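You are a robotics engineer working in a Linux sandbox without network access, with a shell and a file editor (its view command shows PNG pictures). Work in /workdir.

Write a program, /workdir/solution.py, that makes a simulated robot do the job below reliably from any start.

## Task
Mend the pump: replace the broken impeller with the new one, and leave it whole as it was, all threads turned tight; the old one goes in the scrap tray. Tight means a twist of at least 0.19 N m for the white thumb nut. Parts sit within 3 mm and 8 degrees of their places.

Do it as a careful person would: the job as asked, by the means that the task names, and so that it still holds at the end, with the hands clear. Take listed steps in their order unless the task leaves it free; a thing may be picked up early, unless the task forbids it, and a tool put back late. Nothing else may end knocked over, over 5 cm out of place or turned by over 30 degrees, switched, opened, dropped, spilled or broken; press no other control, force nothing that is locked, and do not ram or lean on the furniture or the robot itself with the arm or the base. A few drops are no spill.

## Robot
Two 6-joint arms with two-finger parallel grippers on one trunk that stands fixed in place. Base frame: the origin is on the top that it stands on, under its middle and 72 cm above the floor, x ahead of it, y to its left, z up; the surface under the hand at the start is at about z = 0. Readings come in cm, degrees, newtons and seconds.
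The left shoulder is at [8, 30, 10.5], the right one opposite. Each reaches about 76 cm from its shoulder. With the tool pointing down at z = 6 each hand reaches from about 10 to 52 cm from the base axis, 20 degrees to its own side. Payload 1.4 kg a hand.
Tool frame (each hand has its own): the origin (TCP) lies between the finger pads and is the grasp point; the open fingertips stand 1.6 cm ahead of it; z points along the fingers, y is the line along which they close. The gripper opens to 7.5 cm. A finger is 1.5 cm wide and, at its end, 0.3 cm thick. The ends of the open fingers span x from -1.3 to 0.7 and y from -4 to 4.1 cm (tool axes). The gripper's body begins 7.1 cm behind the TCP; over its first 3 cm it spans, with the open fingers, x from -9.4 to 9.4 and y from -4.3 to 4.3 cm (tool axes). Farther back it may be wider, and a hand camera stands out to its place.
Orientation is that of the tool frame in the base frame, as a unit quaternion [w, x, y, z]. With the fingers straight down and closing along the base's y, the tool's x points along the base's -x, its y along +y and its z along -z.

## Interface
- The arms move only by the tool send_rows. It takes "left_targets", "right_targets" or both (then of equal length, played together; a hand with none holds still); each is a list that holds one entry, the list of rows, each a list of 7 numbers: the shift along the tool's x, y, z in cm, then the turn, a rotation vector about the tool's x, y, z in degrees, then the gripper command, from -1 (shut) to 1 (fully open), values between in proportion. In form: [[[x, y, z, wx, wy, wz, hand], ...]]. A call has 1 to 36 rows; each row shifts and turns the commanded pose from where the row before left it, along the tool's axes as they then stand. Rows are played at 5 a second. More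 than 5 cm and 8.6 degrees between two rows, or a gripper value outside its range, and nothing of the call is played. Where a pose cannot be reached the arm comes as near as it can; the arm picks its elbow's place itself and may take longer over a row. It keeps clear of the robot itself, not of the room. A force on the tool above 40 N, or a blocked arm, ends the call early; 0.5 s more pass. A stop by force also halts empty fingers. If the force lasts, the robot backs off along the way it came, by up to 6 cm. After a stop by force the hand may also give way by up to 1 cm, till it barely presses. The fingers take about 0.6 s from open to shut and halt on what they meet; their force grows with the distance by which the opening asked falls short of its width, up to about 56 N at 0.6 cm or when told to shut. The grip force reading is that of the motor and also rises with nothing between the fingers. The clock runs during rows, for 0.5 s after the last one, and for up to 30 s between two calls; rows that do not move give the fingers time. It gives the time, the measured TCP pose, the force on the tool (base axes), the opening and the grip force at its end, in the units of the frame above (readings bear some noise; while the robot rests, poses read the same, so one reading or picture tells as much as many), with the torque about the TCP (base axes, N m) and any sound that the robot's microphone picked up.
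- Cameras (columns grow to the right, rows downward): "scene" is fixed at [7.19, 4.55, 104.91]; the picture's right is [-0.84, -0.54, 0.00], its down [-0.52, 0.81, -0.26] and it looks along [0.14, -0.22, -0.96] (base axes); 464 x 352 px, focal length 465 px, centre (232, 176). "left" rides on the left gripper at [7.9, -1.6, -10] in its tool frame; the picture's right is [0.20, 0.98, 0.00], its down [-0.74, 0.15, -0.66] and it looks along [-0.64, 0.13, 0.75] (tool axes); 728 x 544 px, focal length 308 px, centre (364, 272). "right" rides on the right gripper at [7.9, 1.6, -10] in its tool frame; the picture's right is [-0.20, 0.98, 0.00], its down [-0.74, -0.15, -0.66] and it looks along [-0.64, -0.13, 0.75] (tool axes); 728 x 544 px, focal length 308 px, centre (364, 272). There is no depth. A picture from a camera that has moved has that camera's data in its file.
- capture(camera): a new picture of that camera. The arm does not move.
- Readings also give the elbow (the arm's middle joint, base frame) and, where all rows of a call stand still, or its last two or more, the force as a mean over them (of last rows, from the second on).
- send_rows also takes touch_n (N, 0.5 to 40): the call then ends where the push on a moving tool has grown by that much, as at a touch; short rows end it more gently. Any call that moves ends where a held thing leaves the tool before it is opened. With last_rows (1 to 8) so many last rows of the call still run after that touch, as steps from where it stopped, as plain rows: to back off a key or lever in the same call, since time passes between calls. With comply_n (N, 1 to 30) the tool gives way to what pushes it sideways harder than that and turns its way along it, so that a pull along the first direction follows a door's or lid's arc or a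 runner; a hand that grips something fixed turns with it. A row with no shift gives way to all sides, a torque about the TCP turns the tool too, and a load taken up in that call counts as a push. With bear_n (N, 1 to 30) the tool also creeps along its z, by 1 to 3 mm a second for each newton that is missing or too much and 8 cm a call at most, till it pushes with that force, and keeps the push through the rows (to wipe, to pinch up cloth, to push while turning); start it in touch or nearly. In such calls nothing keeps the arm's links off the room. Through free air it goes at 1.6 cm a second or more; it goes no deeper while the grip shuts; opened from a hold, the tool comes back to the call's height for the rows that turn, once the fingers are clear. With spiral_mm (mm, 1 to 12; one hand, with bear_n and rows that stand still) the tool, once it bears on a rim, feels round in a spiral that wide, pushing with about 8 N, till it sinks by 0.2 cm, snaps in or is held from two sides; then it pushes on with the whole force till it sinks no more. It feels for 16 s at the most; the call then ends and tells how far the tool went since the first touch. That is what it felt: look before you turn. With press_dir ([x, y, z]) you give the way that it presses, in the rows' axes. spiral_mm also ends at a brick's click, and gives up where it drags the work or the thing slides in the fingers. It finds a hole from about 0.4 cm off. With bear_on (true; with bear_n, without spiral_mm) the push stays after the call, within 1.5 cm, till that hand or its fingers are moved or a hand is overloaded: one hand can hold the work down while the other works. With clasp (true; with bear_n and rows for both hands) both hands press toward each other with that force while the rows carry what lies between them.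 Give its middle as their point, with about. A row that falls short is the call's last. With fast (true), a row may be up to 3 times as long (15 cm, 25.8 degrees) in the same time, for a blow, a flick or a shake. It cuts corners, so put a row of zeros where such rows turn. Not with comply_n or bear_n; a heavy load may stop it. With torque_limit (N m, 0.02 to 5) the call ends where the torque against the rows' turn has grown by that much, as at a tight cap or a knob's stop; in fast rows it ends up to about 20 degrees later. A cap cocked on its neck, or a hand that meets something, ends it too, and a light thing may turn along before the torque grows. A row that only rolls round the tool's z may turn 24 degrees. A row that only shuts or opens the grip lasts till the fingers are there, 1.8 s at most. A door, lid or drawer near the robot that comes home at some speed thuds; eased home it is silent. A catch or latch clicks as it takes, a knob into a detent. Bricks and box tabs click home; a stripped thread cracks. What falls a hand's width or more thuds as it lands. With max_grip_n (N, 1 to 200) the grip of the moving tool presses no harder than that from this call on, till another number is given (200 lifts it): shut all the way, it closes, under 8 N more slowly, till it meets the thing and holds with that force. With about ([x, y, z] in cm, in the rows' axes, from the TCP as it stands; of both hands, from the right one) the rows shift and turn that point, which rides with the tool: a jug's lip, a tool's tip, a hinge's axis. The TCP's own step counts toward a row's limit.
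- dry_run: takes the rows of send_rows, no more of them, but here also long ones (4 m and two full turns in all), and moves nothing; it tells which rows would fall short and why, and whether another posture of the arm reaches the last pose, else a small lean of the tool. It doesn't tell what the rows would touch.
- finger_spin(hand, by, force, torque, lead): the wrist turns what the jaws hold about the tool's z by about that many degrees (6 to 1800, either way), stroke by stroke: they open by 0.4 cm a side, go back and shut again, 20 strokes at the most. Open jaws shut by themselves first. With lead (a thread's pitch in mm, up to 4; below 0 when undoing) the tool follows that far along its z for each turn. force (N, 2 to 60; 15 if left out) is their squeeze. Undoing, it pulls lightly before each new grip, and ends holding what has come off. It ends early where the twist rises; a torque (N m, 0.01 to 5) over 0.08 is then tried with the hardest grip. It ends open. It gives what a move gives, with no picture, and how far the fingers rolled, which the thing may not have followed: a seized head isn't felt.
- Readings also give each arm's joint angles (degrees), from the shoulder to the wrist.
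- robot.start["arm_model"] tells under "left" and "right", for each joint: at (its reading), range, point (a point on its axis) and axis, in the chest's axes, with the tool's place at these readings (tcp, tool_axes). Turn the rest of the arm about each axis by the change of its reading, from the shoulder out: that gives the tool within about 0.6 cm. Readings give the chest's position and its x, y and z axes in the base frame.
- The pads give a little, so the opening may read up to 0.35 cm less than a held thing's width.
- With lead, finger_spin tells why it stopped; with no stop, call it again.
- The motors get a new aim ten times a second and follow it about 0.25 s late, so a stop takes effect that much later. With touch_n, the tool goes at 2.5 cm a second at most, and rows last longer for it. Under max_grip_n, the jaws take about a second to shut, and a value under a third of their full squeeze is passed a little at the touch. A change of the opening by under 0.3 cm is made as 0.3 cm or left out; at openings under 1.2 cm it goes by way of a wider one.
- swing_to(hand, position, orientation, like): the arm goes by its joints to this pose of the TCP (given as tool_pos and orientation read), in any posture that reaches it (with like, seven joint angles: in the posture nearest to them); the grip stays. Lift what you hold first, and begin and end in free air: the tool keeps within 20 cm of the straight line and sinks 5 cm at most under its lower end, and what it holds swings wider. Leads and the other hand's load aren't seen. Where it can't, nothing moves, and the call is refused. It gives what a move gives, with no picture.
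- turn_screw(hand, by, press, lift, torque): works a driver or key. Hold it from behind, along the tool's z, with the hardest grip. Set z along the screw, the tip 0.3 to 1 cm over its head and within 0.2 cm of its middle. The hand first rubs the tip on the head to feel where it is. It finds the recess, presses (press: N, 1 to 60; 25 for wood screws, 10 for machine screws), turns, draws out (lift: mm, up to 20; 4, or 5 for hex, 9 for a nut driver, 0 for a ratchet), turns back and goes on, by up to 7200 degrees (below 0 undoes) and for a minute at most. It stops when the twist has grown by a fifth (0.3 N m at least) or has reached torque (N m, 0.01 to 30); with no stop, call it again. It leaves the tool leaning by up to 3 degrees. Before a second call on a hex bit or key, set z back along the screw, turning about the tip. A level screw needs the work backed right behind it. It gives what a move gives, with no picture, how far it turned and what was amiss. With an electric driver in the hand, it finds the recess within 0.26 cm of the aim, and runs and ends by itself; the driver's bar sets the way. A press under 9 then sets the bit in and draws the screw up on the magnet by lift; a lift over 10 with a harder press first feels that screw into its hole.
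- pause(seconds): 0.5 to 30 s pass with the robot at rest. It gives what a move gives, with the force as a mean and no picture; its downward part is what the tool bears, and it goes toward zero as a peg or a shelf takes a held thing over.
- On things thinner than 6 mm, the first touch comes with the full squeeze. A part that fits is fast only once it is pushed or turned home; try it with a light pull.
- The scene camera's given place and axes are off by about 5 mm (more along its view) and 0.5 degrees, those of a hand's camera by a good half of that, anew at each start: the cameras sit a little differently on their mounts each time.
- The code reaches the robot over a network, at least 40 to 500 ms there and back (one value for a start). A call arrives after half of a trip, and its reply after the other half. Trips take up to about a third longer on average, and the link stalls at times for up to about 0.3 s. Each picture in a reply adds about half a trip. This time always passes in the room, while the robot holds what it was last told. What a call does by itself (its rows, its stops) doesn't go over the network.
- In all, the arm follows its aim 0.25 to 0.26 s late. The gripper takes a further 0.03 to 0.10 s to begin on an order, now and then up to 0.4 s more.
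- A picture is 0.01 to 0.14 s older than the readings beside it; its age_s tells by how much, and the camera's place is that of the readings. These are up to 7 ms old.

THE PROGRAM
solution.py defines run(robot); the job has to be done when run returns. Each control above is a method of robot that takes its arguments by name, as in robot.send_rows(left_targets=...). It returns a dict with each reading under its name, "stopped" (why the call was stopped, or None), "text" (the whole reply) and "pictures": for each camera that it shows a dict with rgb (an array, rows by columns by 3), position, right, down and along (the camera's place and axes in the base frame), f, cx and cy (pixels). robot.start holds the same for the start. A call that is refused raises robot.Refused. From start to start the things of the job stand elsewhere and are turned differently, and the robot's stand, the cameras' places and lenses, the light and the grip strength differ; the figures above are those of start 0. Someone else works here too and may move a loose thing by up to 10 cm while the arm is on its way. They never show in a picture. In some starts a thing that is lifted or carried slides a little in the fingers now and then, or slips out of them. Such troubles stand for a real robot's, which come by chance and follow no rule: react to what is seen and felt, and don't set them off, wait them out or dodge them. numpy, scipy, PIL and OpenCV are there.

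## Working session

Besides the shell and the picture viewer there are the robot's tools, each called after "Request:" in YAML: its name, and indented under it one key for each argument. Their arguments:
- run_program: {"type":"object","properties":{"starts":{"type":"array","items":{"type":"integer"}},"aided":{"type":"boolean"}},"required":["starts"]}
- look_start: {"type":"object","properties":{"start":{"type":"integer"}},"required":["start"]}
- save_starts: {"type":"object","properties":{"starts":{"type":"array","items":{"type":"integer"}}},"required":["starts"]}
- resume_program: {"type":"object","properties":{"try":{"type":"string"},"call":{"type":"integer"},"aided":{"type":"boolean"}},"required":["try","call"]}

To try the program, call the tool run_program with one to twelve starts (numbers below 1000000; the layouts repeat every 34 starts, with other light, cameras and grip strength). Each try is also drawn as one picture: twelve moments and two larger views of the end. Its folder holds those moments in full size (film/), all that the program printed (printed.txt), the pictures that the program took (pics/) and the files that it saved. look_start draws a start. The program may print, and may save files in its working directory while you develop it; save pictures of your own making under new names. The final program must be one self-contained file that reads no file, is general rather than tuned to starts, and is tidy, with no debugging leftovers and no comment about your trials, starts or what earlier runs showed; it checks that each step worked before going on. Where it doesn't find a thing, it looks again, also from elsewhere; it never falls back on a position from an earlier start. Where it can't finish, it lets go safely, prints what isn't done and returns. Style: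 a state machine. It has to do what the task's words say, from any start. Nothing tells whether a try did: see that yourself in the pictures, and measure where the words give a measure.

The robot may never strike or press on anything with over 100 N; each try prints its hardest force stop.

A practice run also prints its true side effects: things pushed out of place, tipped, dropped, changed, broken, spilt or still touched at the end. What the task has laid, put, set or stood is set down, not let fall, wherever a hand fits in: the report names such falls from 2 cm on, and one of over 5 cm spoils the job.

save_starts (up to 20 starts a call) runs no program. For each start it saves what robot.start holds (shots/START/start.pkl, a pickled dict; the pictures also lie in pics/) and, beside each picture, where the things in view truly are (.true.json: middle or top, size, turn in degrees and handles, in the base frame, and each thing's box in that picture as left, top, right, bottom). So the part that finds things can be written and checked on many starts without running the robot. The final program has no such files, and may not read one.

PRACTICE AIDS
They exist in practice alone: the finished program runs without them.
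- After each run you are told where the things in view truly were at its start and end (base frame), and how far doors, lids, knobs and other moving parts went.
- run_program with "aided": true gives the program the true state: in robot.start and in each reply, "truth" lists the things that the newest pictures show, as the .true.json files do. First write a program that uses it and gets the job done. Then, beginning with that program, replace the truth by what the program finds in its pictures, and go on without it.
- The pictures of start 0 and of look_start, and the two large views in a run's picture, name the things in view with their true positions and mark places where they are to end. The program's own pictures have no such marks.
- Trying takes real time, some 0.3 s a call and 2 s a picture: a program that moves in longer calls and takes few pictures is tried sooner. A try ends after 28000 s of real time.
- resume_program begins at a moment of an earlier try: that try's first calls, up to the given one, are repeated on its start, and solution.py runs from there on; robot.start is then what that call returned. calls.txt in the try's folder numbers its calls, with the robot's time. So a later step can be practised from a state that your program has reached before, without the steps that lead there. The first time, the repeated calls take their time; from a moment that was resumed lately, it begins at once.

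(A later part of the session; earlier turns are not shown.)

```bash
cd /workdir && cat src/b_vision.py src/c_shapes.py
```

```text
# ---------------------------------------------------------------- outlines in pictures

class Outline:
    """Points and tangents along a thing's edges, and upright cylinders that may hide them."""

    def __init__(self, middle=0.0, mouths=()):
        self.mouths = mouths  # the heights at which a hole along its axis opens
        self.points = np.zeros((0, 3))
        self.tangents = np.zeros((0, 3))
        self.flanks = np.zeros(0)  # how far a point stands aside from its axis, as seen by the eye
        self.solids = []
        self.middle = np.array([0, 0, middle], float)

    @property
    def size(self):
        return float(np.linalg.norm(self.points - self.middle, axis=1).mean())

    def add(self, points, tangents, flanks=0.0):
        self.points = np.vstack([self.points, points])
        self.tangents = np.vstack([self.tangents, tangents])
        self.flanks = np.concatenate([self.flanks, np.zeros(len(points)) + flanks])
        return self

    def ring(self, centre, radius, count, arc=(0, 360)):
        a = np.radians(arc[0] + (np.arange(count) + 0.5) / count * (arc[1] - arc[0]))
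        rim = np.stack([np.cos(a), np.sin(a), 0 * a], 1)
        return self.add(np.add(centre, radius * rim), np.cross([0, 0, 1], rim))

    def line(self, a, b, count, flank=0.0):
        a, b = np.array(a, float), np.array(b, float)
        t = (np.arange(count)[:, None] + 0.5) / count
        return self.add(a + t * (b - a), np.tile((b - a) / norm(b - a), (count, 1)), flank)

    def box(self, x0, x1, y0, y1, z, spacing, corner=0.0):
        for y in (y0, y1):
            self.line((x0 + corner, y, z), (x1 - corner, y, z), int((x1 - x0) / spacing))
        for x in (x0, x1):
            self.line((x, y0 + corner, z), (x, y1 - corner, z), int((y1 - y0) / spacing))
        return self

    def solid(self, x, y, radius, low, high):
        self.solids.append((x, y, radius, low, high))
        return self

    def pillar(self, x, y, radius, low, high, count):
        """An upright cylinder and its two flanks."""
        for flank in (-radius, radius):
            self.line((x, y, low), (x, y, high), count, flank)
        return self.solid(x, y, radius - 0.04, low, high)

    def join(self, other, place, edges=True):
        if edges:
            self.add(apply(place, other.points), other.tangents @ place[:3, :3].T, other.flanks)
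        for x, y, radius, low, high in other.solids:
            x, y, z = apply(place, (x, y, 0))
            self.solid(x, y, radius, low + z, high + z)
        return self

    def seen_from(self, eye):
        sight = eye[:2] - self.points[:, :2]
        reach = np.maximum(np.linalg.norm(sight, axis=1), 1e-6)
        sine = np.clip(self.flanks / reach, -1, 1)[:, None]
        aside = (sight[:, ::-1] * (-1, 1) * np.sqrt(1 - sine ** 2) + sight * sine) / reach[:, None]
        return self.points + np.pad(aside * self.flanks[:, None], ((0, 0), (0, 1)))


def behind_cylinders(points, eye, solids):
    sight = eye - points
    hidden = np.zeros(len(points), bool)
    flat = sight[:, :2]
    rise = np.where(np.abs(sight[:, 2]) < 1e-6, 1e-6, sight[:, 2])
    for x, y, radius, low, high in solids:
        levels = (low - points[:, 2]) / rise, (high - points[:, 2]) / rise
        first, last = np.maximum(np.minimum(*levels), 0.003), np.minimum(np.maximum(*levels), 1.0)
        start = points[:, :2] - (x, y)
        t = -(start * flat).sum(1) / ((flat * flat).sum(1) + 1e-9)
        t = np.clip(t, first, np.maximum(first, last))
        hidden |= (last > first) & (np.linalg.norm(start + t[:, None] * flat, axis=1) < radius)
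    return hidden


def behind_fingers(points, eye, gap):
    """Which points (tool axes) the fingers or the gripper's body hide from the eye."""
    hidden = np.zeros(len(points), bool)
    sight = eye - points
    pieces = [[(0, 0, 1, -6.3), (1, 0, 0, 1.5)]]
    for side in (-1, 1):
        common = [(1, 0, 0, 0.7), (0, -side, 0, 0.05 - gap / 2), (0, 0, 1, 1.7), (-1, 0, 0.95, 2.1)]
        pieces.append(common + [(0, side, 0.2, gap / 2 + 0.66)])
        pieces.append(common + [(0, side, 0.43, gap / 2 + 0.36), (0, 0, 1, -0.8)])
    for planes in pieces:
        planes = np.array(planes, float)
        room = planes[:, 3] - points @ planes[:, :3].T
        rate = sight @ planes[:, :3].T
        t = room / np.where(np.abs(rate) < 1e-9, 1e-9, rate)
        enter = np.where(rate < 0, t, 0).max(1)
        leave = np.where(rate >= 0, t, 1).min(1)
        hidden |= leave > np.maximum(enter, 0) + 0.002
    return hidden


class Fit(NamedTuple):
    place: np.ndarray
    count: int      # of the outline's points that are in view
    score: float    # the share of them that lie on edges
    support: float  # the same, weighted by how near and clear the edges are


def best_of(fits):
    return max(fits, key=lambda fit: fit.support)


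class View:
    """A picture with its camera's pose; for a hand's camera also the tool's pose and opening."""

    def __init__(self, picture, camera=None, tool=None, gap=None):
        self.rgb = np.ascontiguousarray(picture["rgb"])
        self.camera = camera_pose(picture) if camera is None else camera
        self.tool, self.gap = tool, gap
        self.f = picture["f"]
        self.centre = np.array([picture["cx"], picture["cy"]]) - 0.5
        self.size = np.array(self.rgb.shape[1::-1])

    @cached_property
    def smooth(self):
        return cv2.GaussianBlur(self.rgb.astype(np.float32), (0, 0), 0.8)

    @cached_property
    def slopes(self):
        toned = 16 * np.sqrt(self.smooth + 12)
        return cv2.Sobel(toned, cv2.CV_32F, 1, 0) / 8, cv2.Sobel(toned, cv2.CV_32F, 0, 1) / 8

    @property
    def eye(self):
        return self.camera[:3, 3]

    def project(self, points):
        q = (np.asarray(points) - self.eye) @ self.camera[:3, :3]
        return self.centre + self.f * q[..., :2] / np.maximum(q[..., 2:], 0.1)

    def ray(self, pixels):
        q = (np.asarray(pixels, float) - self.centre) / self.f
        return np.concatenate([q, np.ones(q.shape[:-1] + (1,))], -1) @ self.camera[:3, :3].T

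    def depths(self, point, distances):
        """Steps for find, along the line of sight to a point."""
        sight = (point - self.eye) / norm(point - self.eye)
        return [np.concatenate([distance * sight, np.zeros(3)]) for distance in distances]

    def slant(self, point):
        """The angle between the line of sight to a point and the vertical."""
        sight = self.eye - point
        return bearing((sight[2], norm(sight[:2])))

    def shows(self, points):
        """Which points lie in the picture and clear of the hand."""
        pixels = self.project(points)
        seen = ((pixels > 3) & (pixels < self.size - 4)).all(1)
        if self.tool is not None:
            back = inv(self.tool)
            seen &= ~behind_fingers(apply(back, points), apply(back, self.eye), self.gap)
        return seen

    def colours(self, points):
        """The logarithms of red, green and blue at a list or grid of points."""
        pixels = self.project(points).astype(np.float32)
        colours = cv2.remap(self.smooth, pixels.reshape(len(pixels), -1, 2), None, cv2.INTER_LINEAR)
        return np.log(colours + 10).reshape(*pixels.shape[:-1], 3)

    def hues(self, points):
        """Those of red to green and of blue to green."""
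        return self.colours(points) @ [(1, 0), (-1, -1), (0, 1)]

    def filled(self, outline, place):
        """How bright the mouth of a thing's hole is against its rim: near 0 if the hole is there, 0.5 if none shows."""
        eye = apply(inv(place), self.eye) - outline.middle
        for z in outline.mouths:
            if eye[2] * np.sign(z - outline.middle[2]) > 0.3 * norm(eye):
                rings = (apply(place, [(*polar(radius, a), z) for a in range(0, 360, 30)]) for radius in (0.1, 0.48))
                hole, rim = (np.median(self.colours(ring).mean(1)) for ring in rings)
                return min(float(np.exp(hole - rim)), 1.2)
        return 0.5

    def trace(self, outline, place):
        """The visible points of an outline: their places, pixels and normals in the picture."""
        eye = apply(inv(place), self.eye)
        points = outline.seen_from(eye)
        seen = self.shows(apply(place, points)) & ~behind_cylinders(points, eye, outline.solids)
        points = points[seen]
        pixels = self.project(apply(place, points))
        along = self.project(apply(place, points + 0.01 * outline.tangents[seen])) - pixels
        along /= np.linalg.norm(along, axis=1, keepdims=True) + 1e-12
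        return points, pixels, along[:, ::-1] * (-1, 1)

    @cached_property
    def edge_maps(self):
        """For twelve directions: how clear an edge lies within a pixel or two."""
        gx, gy = self.slopes
        xx, yy, xy = (gx * gx).mean(2), (gy * gy).mean(2), (gx * gy).mean(2)
        maps = []
        for angle in range(0, 180, 15):
            c, s = polar(1, angle).astype(np.float32)
            across = np.maximum(c * c * xx + 2 * c * s * xy + s * s * yy, 0)
            edge = np.maximum(np.sqrt(across) - 1.5 * np.sqrt(np.maximum(xx + yy - across, 0)), 0)
            edge = cv2.dilate(edge / (edge + 3.5), np.ones((3, 3), np.uint8))
            maps.append(cv2.GaussianBlur(edge, (0, 0), 1.5))
        return np.array(maps)

    def nearest_edges(self, pixels, normals, reach):
        """How far along each normal the likeliest edge lies, and how clear it is (0 to 1)."""
        steps = np.arange(-reach - 0.5, reach + 0.51, 0.5)
        grid = (pixels[:, None] + steps[:, None] * normals[:, None]).astype(np.float32)
        gx, gy = (cv2.remap(g, grid, None, cv2.INTER_CUBIC) for g in self.slopes)
        nx, ny = normals[:, 0, None, None], normals[:, 1, None, None]
        across = np.sqrt(((gx * nx + gy * ny) ** 2).mean(2))
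        along = np.sqrt(((gy * nx - gx * ny) ** 2).mean(2))
        mid = across[:, 1:-1]
        peak = (mid >= across[:, :-2]) & (mid > across[:, 2:]) & (mid > 2 * along[:, 1:-1]) & (mid > 1.2)
        merit = peak * mid / (mid + 5) * np.exp(-(steps[1:-1] / reach) ** 2)
        best, rows = merit.argmax(1) + 1, np.arange(len(pixels))
        a, b, c = (across[rows, best + k] for k in (-1, 0, 1))
        between = np.clip(0.5 * (a - c) / (a - 2 * b + c - 1e-9), -1, 1)
        return steps[best] + 0.5 * between, (merit.max(1) > 0) * b / (b + 5)

    def refine(self, outline, place, prior, sigma, reaches=(4, 3, 2, 1.5)):
        """Draw an outline onto the picture's edges; sigma is how far it may lie from the prior."""
        stiffness = 1 / np.square(sigma)
        small = np.array([1e-3] * 3 + [1e-2] * 3)
        for reach in reaches:
            points, pixels, normals = self.trace(outline, place)
            if len(points) < 8:
                break
            away, weight = self.nearest_edges(pixels, normals, reach)
            goal = pixels + away[:, None] * normals

            def miss(T):
                return ((self.project(apply(T, points)) - goal) * normals).sum(1)

            slope = np.stack([(miss(displaced(place, d, outline.middle)) - miss(place)) / d.sum()
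                              for d in np.diag(small)], 1)
            for _ in range(4):
                error = miss(place)
                w = weight / (1 + (error / (0.35 * reach)) ** 2) ** 2
                drift = displacement(prior, place, outline.middle)
                step = np.linalg.solve(slope.T @ (slope * w[:, None]) + np.diag(stiffness),
                                       -slope.T @ (w * error) - stiffness * drift)
                place = displaced(place, step, outline.middle)
        return self.judge(outline, place)

    def judge(self, outline, place):
        _, pixels, normals = self.trace(outline, place)
        if len(pixels) < 8:
            return Fit(place, 0, 0.0, 0.0)
        away, weight = self.nearest_edges(pixels, normals, 1.5)
        score = float(np.mean((weight > 0) & (np.abs(away) < 1.0)))
        return Fit(place, len(pixels), score, float(np.mean(np.sqrt(weight) * np.exp(-away ** 2))))

    def crosswise(self, outline, place):
        """The support of those edges alone that run across most of the others; one straight line gives none."""
        _, pixels, normals = self.trace(outline, place)
        if len(pixels) < 8:
            return 0.0
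        away, weight = self.nearest_edges(pixels, normals, 1.5)
        across = (normals @ np.linalg.eigh(normals.T @ normals)[1][:, 0]) ** 2
        return float(np.average(np.sqrt(weight) * np.exp(-away ** 2), weights=across + 1e-9))

    def candidates(self, outline, guesses, reach, level, least=12):
        """Slide the outline over the picture from each guess, level or across the sight; the best poses come first."""
        reach, stride = int(reach), 2 if reach > 20 else 1
        maps = np.pad(self.edge_maps, ((0, 0), (reach, reach), (reach, reach)))
        found = []
        for guess in guesses:
            _, pixels, normals = self.trace(outline, guess)
            if len(pixels) < 12:
                continue
            bins = np.round(np.arctan2(normals[:, 1], normals[:, 0]) * 12 / np.pi).astype(int) % 12
            total = sum(maps[k, y:y + 2 * reach + 1:stride, x:x + 2 * reach + 1:stride]
                        for k, (x, y) in zip(bins, np.round(pixels).astype(int))) / max(len(pixels), least)
            row, column = np.unravel_index(total.argmax(), total.shape)
            middle = apply(guess, outline.middle)
            ray, sight = self.ray(self.project(middle) + stride * np.array([column, row]) - reach), middle - self.eye
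            normal = np.array([0, 0, -1]) if level else sight
            moved = ray * (normal @ sight) / max(normal @ ray, 1e-3)
            found.append((float(total[row, column]), shifted(guess, moved - sight)))
        return [place for _, place in sorted(found, key=lambda item: -item[0])]

    def find(self, outline, prior, sigma, reach, variants=((0,) * 6,), tries=4):
        """The best fit of an outline within reach pixels of the prior and its variants."""
        guesses = [displaced(prior, np.array(v, float), outline.middle) for v in variants]
        starts = self.candidates(outline, guesses, reach, sigma[2] < sigma[0])[:tries]
        if 0 < reach < 20:
            starts.append(prior)
        fits = [self.refine(outline, start, prior, sigma) for start in starts]
        return self.polish(outline, best_of(fits or [self.judge(outline, prior)]), prior, sigma)

    def polish(self, outline, fit, prior, sigma):
        """Start afresh from poses close to a fit for as long as that finds a better one."""
        hop = np.minimum([0, 0, 0.3] + [7 / outline.size] * 3, sigma)
        hops = np.vstack([np.diag(hop)[2:], hop * [(0, 0, a, b, c, 0) for a in (-1, 0, 1) for b in (-1, 1) for c in (-1, 1)],
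                          -np.diag(hop)[2:]])
        for _ in range(4):
            guesses = [displaced(fit.place, step, outline.middle) for step in hops]
            starts = self.candidates(outline, guesses, 5, sigma[2] < sigma[0])[:5]
            better = best_of([fit] + [self.refine(outline, start, prior, sigma, (2.5, 2, 1.5)) for start in starts])
            if better.support < fit.support + 0.005:
                break
            fit = better
        return fit

    def locate(self, outline, prior, least, turns=(0,)):
        """Fit a level thing near its prior pose; the search widens while the fit scores under least."""
        fit = self.find(outline, prior, (1, 1, 0.3, 1.5, 1.5, 4), 14, spread_over(yaw=turns), 6)
        for reach, heights, tilts in ((60, (-0.6, 0, 0.6), (-1.5, 1.5)),
                                      (130, np.linspace(-1.4, 1.4, 5), (-4.5, -1.5, 1.5, 4.5))):
            if fit.score < least:
                steps = spread_over(heights, tilts, turns if len(turns) > 1 else (-4, 0, 4))
                wider = self.find(outline, prior, (3, 3, heights[-1], 5, 5, 5), reach, steps, 10)
                fit = wider if wider.support > fit.support + 0.04 else fit
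        return fit

    def in_depth(self, outline, prior, reach):
        """Fit a small thing that may be nearer or farther than its prior pose."""
        depths = self.depths(apply(prior, outline.middle), np.linspace(-0.6, 0.6, 5))
        return self.find(outline, prior, (0.5, 0.5, 0.5, 0.3, 0.3, 10), reach, depths)

    def hunt(self, outline, spots, spacing, attitudes, sigma, tries, alike=12, likely=lambda place: True):
        """Likely fits near any of the spots, in any of the attitudes, no more than alike in one place; the best first."""
        guesses = [shifted(attitude, spot) for spot in spots for attitude in attitudes]
        reach = min(0.6 * spacing * self.f / min((norm(self.eye - spot) for spot in spots), default=1), 60)
        starts, middles = [], np.zeros((0, 3))
        for start in self.candidates(outline, guesses, reach, True, 0.4 * len(outline.points)):
            middle = apply(start, outline.middle)
            if len(starts) < tries and (np.linalg.norm(middles - middle, axis=1) < 1.5).sum() < alike and likely(start):
                starts, middles = starts + [start], np.vstack([middles, middle])
        return sorted((self.refine(outline, start, start, sigma) for start in starts), key=lambda fit: -fit.support)


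def grid(xs, ys, spacing):
    """Points on the table."""
    return [np.array([x, y, 0.0]) for x in np.arange(xs[0], xs[1] + 0.1, spacing)
            for y in np.arange(ys[0], ys[1] + 0.1, spacing)]


def turned(yaws):
    return [upright(0, 0, 0, yaw) for yaw in yaws]


def camera_pose(picture):
    axes = np.array([picture["right"], picture["down"], picture["along"]], float).T
    return pose(picture["position"], np.degrees(Rotation.from_matrix(axes).as_rotvec()))


def spread_over(z=(0,), tilt=(0,), yaw=(0,)):
    """Steps for View.find: every mix of these heights, tilts and turns."""
    return [(0, 0, dz, a, b, c) for dz in z for a in tilt for b in tilt for c in yaw]


# ---------------------------------------------------------------- the shapes of the things
# Each part has its origin under its middle. The pump's origin is on the table, under its shaft.

STUDS = [polar(5.4, angle) for angle in (90, 210, 330)]
OUTLET = [(0, y, 1.1, 5.3, 7.6) for y in (-5, -6.4)]  # as upright cylinders: x, y, radius, low, high
RIM, COVER_SEAT, NUT_SEAT, CAP_SEAT, IMPELLER_SEAT = 7.82, 7.9, 8.5, 9.5, 6.5

FINGER_EDGES = [  # of the open right hand, as its camera sees them; the left is its mirror image
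    ((0.69, -5.59, -4.08), (0.68, -4.44, -1.36), 21), ((0.60, -4.28, -0.19), (0.62, -3.99, 1.29), 6),
    ((0.46, -4.05, 1.70), (0.59, -3.78, 1.44), 3), ((0.41, -3.74, 1.49), (-0.11, -3.73, 1.45), 3),
    ((-0.60, -3.71, 1.30), (-4.04, -3.92, -2.33), 26), ((-4.76, 3.97, -3.11), (-0.72, 3.76, 1.37), 34),
    ((-0.30, 3.82, 1.65), (0.34, 3.83, 1.63), 3), ((0.59, 3.92, 1.42), (0.54, 4.06, 1.65), 3),
    ((0.54, 4.11, 1.21), (0.55, 4.37, -0.27), 6), ((0.57, 4.62, -1.42), (0.56, 6.04, -4.82), 29)]


def finger_outline(mirror):
    shape = Outline()
    for a, b, count in FINGER_EDGES:
        shape.line(np.multiply(a, (1, mirror, 1)), np.multiply(b, (1, mirror, 1)), count)
    return shape


def finger_points(gap):
    """Points on the fingers at this opening, in the tool's axes."""
    layers = ((1.6, 0.35), (0.5, 0.6), (-0.7, 0.9), (-2, 1.3), (-3.5, 1.9), (-5.5, 2.4))
    return np.array([(x, side * (gap / 2 + y), z) for z, thick in layers
                     for x in np.linspace(max(0.95 * z - 2.1, -6), 0.6, 4) for y in (0, thick) for side in (-1, 1)])


def hand_points():
    """Points on the outside of the hand, its camera and its wrist, in the tool's axes."""
    body = [(x, y, -7.1) for x in np.linspace(-9.4, 3, 7) for y in np.linspace(-4.5, 4.5, 5)]
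    camera = [(x, y, z) for x, z in ((6, -8), (9.5, -8.4), (11, -10.5), (8, -13)) for y in (-3.7, -1.2, 1.2, 3.7)]
    wrist = [(-9, y, -14) for y in (-4, 0, 4)]
    return np.array(body + camera + wrist, float)


HAND = hand_points()


def nut_outline():
    shape = Outline(1.0, (0, 1.5)).ring((0, 0, 1.5), 1.26, 30).ring((0, 0, 1.5), 0.29, 10)  # top and hole
    shape.ring((0, 0, 0.48), 1.26, 26).pillar(0, 0, 1.27, 0.5, 1.45, 3)  # grip
    return shape.ring((0, 0, 0), 0.65, 16).ring((0, 0, 0), 0.29, 10).pillar(0, 0, 0.65, 0.04, 0.45, 2)  # neck


def cap_outline():
    shape = Outline(0.75, (0,)).ring((0, 0, 1.5), 0.67, 24).ring((0, 0, 0.02), 0.85, 28).ring((0, 0, 0.02), 0.3, 12)
    return shape.pillar(0, 0, 0.84, 0.06, 1.25, 7).solid(0, 0, 0.62, 1.2, 1.46)


def impeller_outline(vanes):
    shape = Outline(1.5).ring((0, 0, 0.25), 2.9, 48).ring((0, 0, 0), 2.9, 48).solid(0, 0, 2.86, 0.02, 0.23)  # disc
    shape.ring((0, 0, 3), 0.85, 20).ring((0, 0, 3), 0.42, 10).pillar(0, 0, 0.85, 1.4, 2.9, 6)  # hub
    vane = Outline()
    for y in (-0.13, 0.13):
        vane.line((1.0, y, 1.17), (2.8, y, 1.05), 6)
    for place in turned(vanes):
        shape.join(vane, place)
    return shape.solid(0, 0, 0.81, 0.02, 1.4)


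def cover_outline(all_round=False):
    shape = Outline(1.5).ring((0, 0, 4.18), 1.73, 30).ring((0, 0, 4.18), 1.37, 30)  # spout
    third = Outline().solid(4.6, 0, 0.9, 0.04, 0.5).solid(5.5, 0, 0.9, 0.04, 0.5)
    for z in (0.58, 0) if all_round else (0.58,):  # rim and lug
        third.ring((0, 0, z), 4.1, 20, (15, 105)).ring((5.4, 0, z), 0.365, 8).line((6.3, -0.91, z), (6.3, 0.91, z), 5)
        for y in (-0.91, 0.91):
            third.line((4.1, y, z), (6.3, y, z), 8)
    for place in turned(map(bearing, STUDS)):
        shape.join(third, place)
    if all_round:
        shape.pillar(0, 0, 1.72, 0.7, 4.1, 20).ring((0, 0, 0), 1.37, 20)
    return shape.solid(0, 0, 4.04, 0.04, 0.55).solid(0, 0, 1.68, 0.04, 4.12)


def body_outline(uncovered):
    shape = Outline(8.0).box(-8.4, 8.4, -6.67, 6.67, 0.75, 0.5)  # base plate
    third = Outline().solid(5.3, 0, 0.95, 6.6, 7.75)
    if uncovered:  # the housing's rim, its lugs and their studs
        z = RIM
        shape.ring((0, 0, z), 3.5, 54)
        third.ring((0, 0, z), 4.06, 14, (19, 101)).pillar(5.4, 0, 0.3, 8.0, 8.9, 3)
        for way in (-1, 1):
            third.line((4, 1.15 * way, z), (5.78, 0.87 * way, z), 7)
            third.line((5.78, 0.87 * way, z), (6.27, 0.38 * way, z), 2)
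        third.line((6.27, -0.38, z), (6.27, 0.38, z), 2)
    for place in turned(map(bearing, STUDS)):
        shape.join(third, place)
    return shape.solid(0, 0, 3.95, 5, 7.75).solid(4.5, 0, 3.2, 0, 5).solid(0, 0, 0.4, 7, 10.3)


def leaflet_outline():
    """The leaflet stands on its lower edge, along y, and leans away along x."""
    sheet = Outline().line((0, -21, 0), (0, 21, 0), 70).line((29.7, -21, 0), (29.7, 21, 0), 20)
    for y in (-21, 21):
        sheet.line((0, y, 0), (29.7, y, 0), 24)
    sheet.box(1.5, 11.8, -19.7, -6.9, 0, 0.6)  # a dark panel printed on it
    return Outline().join(sheet, pose((0, 0, 0.2), (0, -62, 0)))
```

```bash
cd /workdir && cat src/f3_fitter.py
```

```text
# ---------------------------------------------------------------- work on the pump

class Fitter(Handler):
    """It also takes the parts off the pump and fits them on again."""

    THREAD = 6 * 360  # degrees from a nut's seat to the end of its stud
    PITCH = 0.1
    TIGHT = 0.40      # N m as read; the wrist's own friction is about 0.07 of it

    def back_off(self):
        """Take the hand straight up from where a step has failed. A part that sticks in the pump is left there."""
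        arm, part = self.arm, self.load
        if not part:
            arm.go(min(arm.gap + 1.5, 7.5))
        elif norm((arm.tool @ part.held - self.bench.pump @ part.seat)[:3, 3]) < part.entry + 0.3:
            if part.stuck or not self.draws(0.35):
                self.leave_in_pump()
        rise = self.bench.passing_height(self.grip[:2, 3]) + self.hang - self.grip[2, 3]
        if rise > 0:
            self.move(shifted(arm.tool, (0, 0, rise)), 2, shift=0.5, touch_n=15)

    # ---- the cover, the cap and the impellers

    def take_out(self, part):
        """Draw a part straight up out of the pump. For a cap that sits tight, the other hand holds the pump down."""
        arm, bench = self.arm, self.bench
        z, clear = part.seat[2, 3] + part.hold, 13.0 + part.hold
        yaws = [self.outward(bench.pump[:3, 3]) + roll for roll in self.ROLLS]
        yaws = [yaw for yaw in yaws if self.can_reach(bench.pump[:2, 3], (z, clear), yaw)]
        if not yaws:
            raise Trouble(f"the {part.name} is out of reach")
        roomy = (yaw for yaw in yaws if self.other.way_to_rim(gripping(*bench.pump[:2, 3], z, yaw)))
        yaw = next(roomy, yaws[0]) if part is bench.cap else yaws[0]
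        arm.go(part.width + 2.0)
        self.come_over((0, 0), bench.ceiling, yaw)
        self.glide(gripping(*bench.pump[:2, 3], z + 1, yaw), 3, shift=1.5)
        self.see_pump()
        x, y, floor = bench.pump[:3, 3]
        arm.settle(gripping(x, y, floor + z + part.proud, yaw), 0.12, 1.0)
        self.shut_on(part, shifted(bench.pump @ part.seat, (0, 0, part.proud)))
        part.proud = 0.0
        part.stuck = (part.stuck and part is bench.cap) or not self.draws(0.35)
        if part.stuck and part is bench.cap:
            with self.other.holding_pump_down():
                part.stuck = not self.draws(0.7)
        if part.stuck:
            raise Trouble(f"the {part.name} does not come out")
        self.glide(gripping(x, y, floor + clear, yaw), 3, shift=0.6)
        self.see_load(arm.look())

    def draws(self, give):
        """Pull the load up, a little harder each time; whether it came free before the pump gave by this much."""
        arm, before = self.arm, self.arm.tool
        for lift in np.arange(0.7, 2.1, 0.15):
            stop = self.move(shifted(before, (0, 0, lift)), 2, shift=0.25)
            went, pull = (arm.tool - before)[:3, 3], -arm.force[2]
            log("drawn", arm)
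            if pull < 9 and went[2] > 0.4:
                return True
            if stop or pull > 32 or (pull > 9 and norm(went) > give):
                break
        self.move(before, 2, shift=0.3)
        return False

    def bearing_depth(self, tool):
        """By how many steps the arm can bear down from this pose."""
        commands = (shifted(tool, k * downward(tool)) for k in range(1, 7))
        return len(list(takewhile(lambda command: self.arm.attains(command, 1) is not None, commands)))

    def way_to_rim(self, other_tool):
        """Tool poses that lay the shut fingers on the housing's rim, between two studs and clear of the other arm."""
        pump, obstacle = self.bench.pump, self.other.arm.body(self.other.arm.solve(other_tool))
        options = []
        for turn, lean, roll in product(range(-50, 51, 10), (55, 64, 73), (-90, -72, 72, 90)):
            yaw = self.outward(pump[:3, 3]) + turn
            tips = shifted(upright(*polar(-2.7, yaw), RIM, yaw), pump[:3, 3]) @ pose(turn=(0, -lean, 0))
            tool = tips @ FLIP @ pose((0, 0, -1.6), (0, 0, roll))
            aside = min(norm(apply(inv(pump) @ tool, (-1.2, 0, -1.4))[:2] - stud) for stud in STUDS)
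            if aside > 2.3 and (room := self.room(tool, obstacle)) > 1.5:
                options.append((min(room, 3.5) + 2 * min(aside, 3.5) + abs(roll) / 90 + self.bearing_depth(tool), tool))
        for _, tool in sorted(options, key=lambda option: -option[0]):
            back = tool @ pose((0, 0, -8))
            outlook = shifted(back, (0, 0, max(17.5 - (back @ self.arm.mount)[2, 3], 1.2)))
            way = [*self.curve(self.folded_pose(self.widest), outlook), shifted(tool @ pose((0, 0, -3)), (0, 0, 1.2))]
            if all(self.room(step, obstacle) > 1.5 for step in way[::-1]):
                return [*way, tool]
        return None

    def pump_from_aside(self):
        """The pump's pose as this arm reads it, by a look from the side. A sagging arm reads it too high."""
        view, pump, shape = self.arm.look(), shifted(self.bench.pump, (0, 0, 1.5)), self.bench.pump_outline()
        turns = spread_over(tilt=range(-8, 9, 2), yaw=range(-6, 7, 4))
        fits = []
        for depth in view.depths(apply(pump, shape.middle), sorted(range(-4, 5), key=abs)):
            if not fits or best_of(fits).score < 0.68:
                fits.append(view.find(shape, pump, (3, 3, 3, 8, 8, 8), 125, [depth + turn for turn in turns], 10))
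        fit = best_of(fits)
        log("aside", view, fit)
        log("  off by", displacement(pump, fit.place, shape.middle))
        if fit.score < 0.58 or norm(displacement(pump, fit.place, shape.middle)[:3]) > 6:
            raise Trouble(f"the {self.arm.side} camera does not find the pump's rim")
        return fit.place

    def pump_from_near(self, seen):
        """The same by a second look, from beside the rim."""
        view, shape = self.arm.look(), self.bench.pump_outline()
        steps = [depth + turn for depth in view.depths(apply(seen, shape.middle), (-0.7, 0, 0.7))
                 for turn in spread_over(tilt=(-1.5, 0, 1.5))]
        fit = view.find(shape, seen, (1, 1, 1, 2, 2, 2), 30, steps, 8)
        log("near", view, fit)
        log("  off by", displacement(seen, fit.place, shape.middle))
        return fit.place if fit.score > 0.55 else seen

    def bear_down(self, rim):
        """Press the fingers, which stand over this pose, onto the rim. The wrist gives, and the tips stay put."""
        arm, command = self.arm, shifted(rim, (0, 0, 0.3))
        for _ in range(10):
            stop = self.move(command, 2, shift=0.5)
            log("holding", (offset(rim, arm.tool), (arm.tool - rim)[:3, 3], arm.force))
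            *aside, rise = (arm.tool - rim)[:3, 3]
            if rise < -1.8:
                raise Trouble("the fingers have missed the pump's rim")
            command = shifted(command, downward(arm.tool) - 0.6 * np.array([*aside, 0]))
            if stop or arm.force[2] > 12 or arm.attains(command, 1) is None:
                break
        if arm.force[2] < 5:
            raise Trouble("the fingers do not bear on the pump's rim")

    @contextmanager
    def holding_pump_down(self):
        """Press on the housing's rim with the shut fingers, while the other hand pulls."""
        arm, way = self.arm, self.way_to_rim(self.other.arm.read)
        if way is None:
            raise Trouble("there is no room to hold the pump down")
        self.swing_folded(self.widest)
        near, rim = (inv(self.bench.pump) @ tool for tool in way[-2:])
        del way[-2:]
        try:
            self.glide(0.0, *way, 4, turn=14)
            pump = self.pump_from_aside()
            way.append(pump @ near)
            self.glide(way[-1], 4, shift=1.5)
            rim = self.pump_from_near(pump) @ rim
            way += [shifted(rim, (0, 0, 1.2)), rim]
            self.glide(way[-2], 2, shift=1.5)
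            self.bear_down(rim)
            yield
        finally:
            reached = np.argmin([norm((arm.tool - tool)[:3, 3]) for tool in way])
            first, *rest = way[max(reached - 1, 0)::-1]
            self.glide(first, 2, shift=1)
            self.trim(first)
            self.glide(*rest, self.folded_pose(self.widest), 7.5, turn=14)
            self.park()

    def come_over(self, point, z, yaw):
        """Bring the empty hand over a point of the pump, as a picture from there shows it."""
        for _ in range(3):
            spot = apply(self.bench.pump, (*point[:2], 0))[:2]
            self.travel(gripping(*spot, z, yaw))
            self.see_pump(learn=True)
            if norm(apply(self.bench.pump, (*point[:2], 0))[:2] - spot) < 1.0:
                return
        raise Moved("the pump does not stay in its place")

    def over(self, goal, height):
        """The tool pose that holds the load this high over a pose in the pump."""
        return shifted(self.bench.pump @ goal, (0, 0, height)) @ inv(self.load.held)

    def height_over(self, goal):
        return float((self.arm.tool @ self.load.held - self.bench.pump @ goal)[2, 3])

    def bring(self):
        """Carry the load over its seat; gives the nearest pose in the pump in which it fits."""
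        part, bench = self.load, self.bench
        seat = bench.pump @ part.seat
        facing = yaw_of(gripping(0, 0, 0, self.outward(seat[:3, 3])) @ part.held) - yaw_of(seat)
        goals = [part.seat @ upright(0, 0, 0, facing + wrap(-facing, part.period) + k * part.period)
                 for k in (0, -1, 1, -2, 2, -3, 3)]
        top = bench.ceiling - part.seat[2, 3]
        goal = next((g for g in goals if self.is_free(self.over(g, 0)) and self.is_free(self.over(g, top))), goals[0])
        outside = [tool for tool in self.best_route(self.over(goal, top))
                   if norm((tool @ part.held - bench.pump)[:2, 3]) > part.radius + 7]
        if outside and not part.small:
            self.travel(outside[-1], 2)
            self.check_load()
        self.travel(self.over(goal, top))
        self.see_pump(self.check_load(), learn=True)
        return goal

    def line_up(self, goal):
        """Hold the load over its stud or shaft, by pictures that show both, and lower it till they meet."""
        arm, entry = self.arm, self.load.entry
        self.glide(self.over(goal, entry + 1.1), 2, shift=1.5)
        for _ in range(3):
            arm.settle(self.over(goal, entry + 0.8), 0.1)
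            self.see_pump(self.check_load())
            log("lined", (offset(self.bench.pump @ goal, arm.tool @ self.load.held), arm.reply["clock"]))
            error = self.over(goal, entry) @ inv(arm.tool)
            if norm((error @ arm.tool - arm.tool)[:2, 3]) < 0.3 and norm(turn_of(error)) < 1.0:
                break
        self.sink(goal, entry + 0.35)
        self.see_pump(self.check_load())
        log("lined", (offset(self.bench.pump @ goal, arm.tool @ self.load.held), arm.reply["clock"]))
        self.sink(goal, entry - 0.2)
        log("sunk", (offset(self.bench.pump @ goal, arm.tool @ self.load.held), arm.force))

    def sink(self, goal, height):
        """Lower the load in small steps, each of which also steers it back over the goal."""
        arm = self.arm
        for _ in range(8):
            *aside, rise = (self.over(goal, height) - arm.tool)[:3, 3]
            if norm(aside) > 1.2:
                raise Trouble(f"the {self.load.name} is no longer over its place")
            if rise > -0.08 or arm.force[2] > 7:
                break
            self.move(shifted(arm.aim, (*(0.7 * np.array(aside)), -0.17 if norm(aside) < 0.2 else -0.05)), 2)

    def press(self, goal, force, seconds, **options):
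        """Push the load straight down; gives its height over the goal."""
        self.arm.push(force, seconds, **options)
        self.check_grip()
        log("press", self.arm)
        log("height", round(self.height_over(goal), 2))
        return self.height_over(goal)

    def feel_round(self, goal, force, reach):
        """Press the load round in a spiral, then right the hand over where it has got to; gives its height."""
        arm, before = self.arm, self.arm.aim
        self.press(goal, force, 1, spiral_mm=reach)
        arm.catch_up()
        self.move(shifted(before, ((arm.tool - before) @ self.load.held)[:3, 3] - (0, 0, 0.2)), 2)
        log("righted", arm)
        log("height", round(self.height_over(goal), 2))
        return self.height_over(goal)

    def enter(self, goal, holds=None):
        """Bring the load down onto its stud or shaft, feeling round for it if need be; whether it went on, or holds.

        A picture misjudges depth most. Where the load lands beside its hole, the height of landing tells by how much.
        """
        part = self.load
        self.line_up(goal)
        height = landed = self.press(goal, 5, 1.4)
        if landed > part.inside:
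            height = self.feel_round(goal, 8, 6)
        if holds() if holds else height < max(part.inside, landed - 0.16):
            return True
        part.misjudged += np.clip(part.entry - landed, -0.3, 0.3)
        self.move(shifted(self.arm.aim, (0, 0, 0.9)), 2, shift=0.3)
        return False

    def fit_in(self, push):
        """Put the load on its shaft or studs and push it home. The cap has to be heard to snap in."""
        part, goal = self.load, self.bring()
        self.arm.heard = ""

        def is_down():
            return "snap" in self.arm.heard if part is self.bench.cap else self.height_over(goal) < 0.4

        if not any(self.enter(goal) for _ in range(4)):
            raise Trouble(f"the {part.name} does not go on")
        self.press(goal, push, 1.5 + 0.6 * self.height_over(goal))
        if not is_down():
            self.feel_round(goal, min(push + 6, 30), 4)
        if not is_down():
            raise Trouble(f"the {part.name} does not go home")
        self.leave_in_pump()

    def leave_in_pump(self):
        part, arm = self.load, self.arm
        part.fitted, part.berth, self.load = True, None, None
        arm.go(part.width + 1.6, 1, shifted(arm.aim, (0, 0, part.height - part.hold + 0.8)), 4, shift=1.5)

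    def is_home(self, part):
        """See from over a fitted part how far it stands proud of its seat."""
        view = self.arm.look()
        self.see_pump(view)
        seat, steps = self.bench.pump @ part.seat, spread_over(z=np.arange(-0.2, part.entry + 0.4, 0.1))
        fit = view.find(part.outline, seat, (0.05, 0.05, 1, 1, 1, 3), 0, steps)
        log("seated", view, fit)
        log("proud", offset(seat, fit.place))
        part.missed = fit.score < 0.45
        part.proud = 0.0 if part.missed else max(offset(seat, fit.place)[2], 0.0)
        return not part.missed and part.proud < 0.2

    def look_at_seat(self, part):
        """See whether a part that was missed is in the pump after all; if not, it is lost."""
        spot = (self.bench.pump @ part.seat)[:2, 3]
        yaw = self.best_yaw(spot, [self.bench.ceiling])
        self.arm.go(7.5)
        self.come_over(part.seat[:2, 3], self.bench.ceiling, self.outward(spot) if yaw is None else yaw)
        self.is_home(part)
        if part.missed:
            part.place, part.fitted, part.lost, part.fallen = self.bench.pump @ part.seat, False, True, True

    # ---- the thumb nuts

    def stud(self, nut):
        """The point at which the fingertips hold a nut on its stud."""
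        rise = self.PITCH * np.clip(nut.undone, 0, self.THREAD) / 360
        return apply(self.bench.pump @ nut.seat, (0, 0, nut.hold + rise))

    def swing(self, nut):
        """The least, middle and greatest yaw at which the hand can turn a nut on its stud."""
        centre = self.stud(nut)
        middle = self.best_yaw(centre, (8.7, 13.8))
        if middle is None:
            raise Trouble(f"{nut.name} is out of reach")
        ends = []
        for way in (-10, 10):
            yaw = middle
            while abs(yaw + way - self.outward(centre)) < 101 and self.can_reach(centre, (8.7, 10.6), yaw + way):
                yaw += way
            ends.append(yaw)
        if ends[1] - ends[0] < 30:
            raise Trouble(f"there is no room to turn {nut.name}")
        return ends[0], middle, ends[1]

    def yaw_about(self, centre):
        """The hand's yaw, counted from the direction of a point from the arm's foot."""
        return self.outward(centre) + wrap(yaw_of(self.grip) - self.outward(centre))

    def arc(self, centre, z, yaw, rate, start=None):
        """Tool poses round an upright line to this height and yaw, from the hand's own or the start's."""
        start = start or (self.grip[2, 3], self.yaw_about(centre))
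        count = int(np.ceil(abs(yaw - start[1]) / rate + 1e-6))
        return [gripping(*centre[:2], *step) for step in np.linspace(start, (z, yaw), count + 1)[1:]]

    def stroke(self, nut, start, end, look=False, rate=14, **options):
        """Grip the nut at the yaw start and turn it to the yaw end; gives why it stopped.

        The open hand swings back above the nut: lower down, the fingers' backs would catch the cover's spout.
        """
        centre, clear = self.stud(nut), (self.stud(nut)[2] + 1.4, self.yaw_about(self.stud(nut)))
        ready = [3.9, gripping(*centre[:2], *clear), *self.arc(centre, clear[0], start, 22, clear), gripping(*centre, start), 2]
        if look:
            self.glide(*ready, 2, turn=24)
            self.see_pump()
            centre = self.stud(nut)
            ready = [gripping(*centre, start)]
        rise = self.PITCH * (end - start) / 360
        turning = [*self.arc(centre, centre[2] + rise, end, rate, (centre[2], start)), 1]
        if options:
            self.glide(*ready, 0.0, turn=24)
            stop = self.move(*turning, turn=rate + 0.4, **options)
        else:
            stop = self.glide(*ready, 0.0, *turning, turn=24)
        log("stroke", self.arm)
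        nut.missed = abs(self.arm.gap - nut.width) > 0.35
        if nut.missed:
            raise Trouble(f"the fingers did not get {nut.name}")
        nut.undone = max(nut.undone + self.yaw_about(centre) - start, 0.0)
        return stop

    def comes_off(self):
        """Pull on the gripped nut, a little more each time; whether it follows."""
        before, aim, tool = self.grip[2, 3], self.arm.aim, self.arm.tool
        for lift in (0.45, 0.7, 0.95, 1.2, 1.45):
            self.move(shifted(aim, (0, 0, lift + before - (aim @ inv(LEANING))[2, 3])), 2, shift=0.25)
            log("pull", self.arm)
            if self.arm.force[2] < -6:
                break
            if self.grip[2, 3] - before > 0.55:
                return True
        self.move(shifted(aim, (0, 0, (tool - aim)[2, 3])))
        return False

    def reach_down_to(self, nut, middle, yaw):
        """Bring the open fingers round a nut on its stud, at this yaw."""
        self.arm.go(4.0)
        self.come_over(nut.seat[:2, 3], 12.5, middle)
        centre = self.stud(nut)
        self.glide(*self.arc(centre, 10.8, yaw, 20), 2, turn=24)
        self.glide(gripping(*centre, yaw), 1, shift=1)

    def unscrew(self, nut):
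        """Turn a nut off its stud and lift it."""
        low, middle, high = self.swing(nut)
        self.reach_down_to(nut, middle, low)
        for count in range(int(1.5 * self.THREAD / (high - low))):
            self.stroke(nut, low, high, look=count % 4 == 1)
            if nut.undone > self.THREAD - 280 and self.comes_off():
                break
        else:
            raise Trouble(f"{nut.name} does not come off")
        nut.fitted, nut.undone, self.load = False, self.THREAD, nut
        nut.held = nut.gripped = inv(LEANING) @ upright(0, 0, -nut.hold)
        centre, z = self.stud(nut), self.grip[2, 3] + 0.5
        self.glide(gripping(*centre[:2], z, high), *self.arc(centre, 13.8, middle, 14, (z, high)), 1, turn=24)

    def start_thread(self):
        """Set the nut in the hand on its stud and turn it till it holds."""
        nut, arm = self.load, self.arm
        low, middle, high = self.swing(nut)
        start, end = min(middle + 60, high), max(middle - 60, low)

        def holds():
            axis = pose((arm.tool @ nut.held)[:3, 3])
            turns = [upright(0, 0, self.PITCH * angle / 360 - 0.1, angle)
                     for angle in np.linspace(0, end - start, int((start - end) / 12) + 1)]
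            self.move(*(axis @ turn @ inv(axis) @ arm.aim for turn in turns), 1, turn=24)
            log("started", arm)
            return not self.comes_off()

        self.bring()
        for _ in range(4):
            self.glide(*self.arc(self.stud(nut), 10.8, start, 14), 2, turn=24)
            facing = yaw_of(arm.tool @ nut.held) - yaw_of(self.bench.pump)
            if self.enter(nut.seat @ upright(0, 0, 0, facing), holds):
                nut.fitted, nut.berth, nut.undone, self.load = True, None, self.THREAD + end - start, None
                return
        raise Trouble(f"{nut.name} does not take its thread")

    def run_down(self, nut):
        """Turn a started nut till it bears on the cover."""
        low, _, high = self.swing(nut)
        for count in range(int(1.5 * self.THREAD / (high - low))):
            rate = 8 if nut.undone - (high - low) < 320 else 14
            if self.stroke(nut, high, low, count % 4 == 0, rate, torque_limit=0.25):
                log("undone", round(nut.undone))
                return
        raise Trouble(f"{nut.name} does not come to its seat")

    def tighten(self, nut):
        """Turn a seated nut on in small steps till the wrist feels it tight."""
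        arm = self.arm
        low, middle, high = self.swing(nut)
        start = min(max(middle + 20, low + 70), high)
        self.stroke(nut, start, start - 4, rate=4)
        centre = self.stud(nut)
        for yaw in np.arange(start - 8, low - 1, -3.0):
            self.move(gripping(*centre, yaw), 1)
            log("twist", arm)
            if arm.torque[2] > self.TIGHT:
                break
        else:
            raise Trouble(f"{nut.name} does not get tight")
        arm.go(4.0, 1, gripping(*centre[:2], centre[2] + 2.2, yaw), 4, shift=1.5)
```

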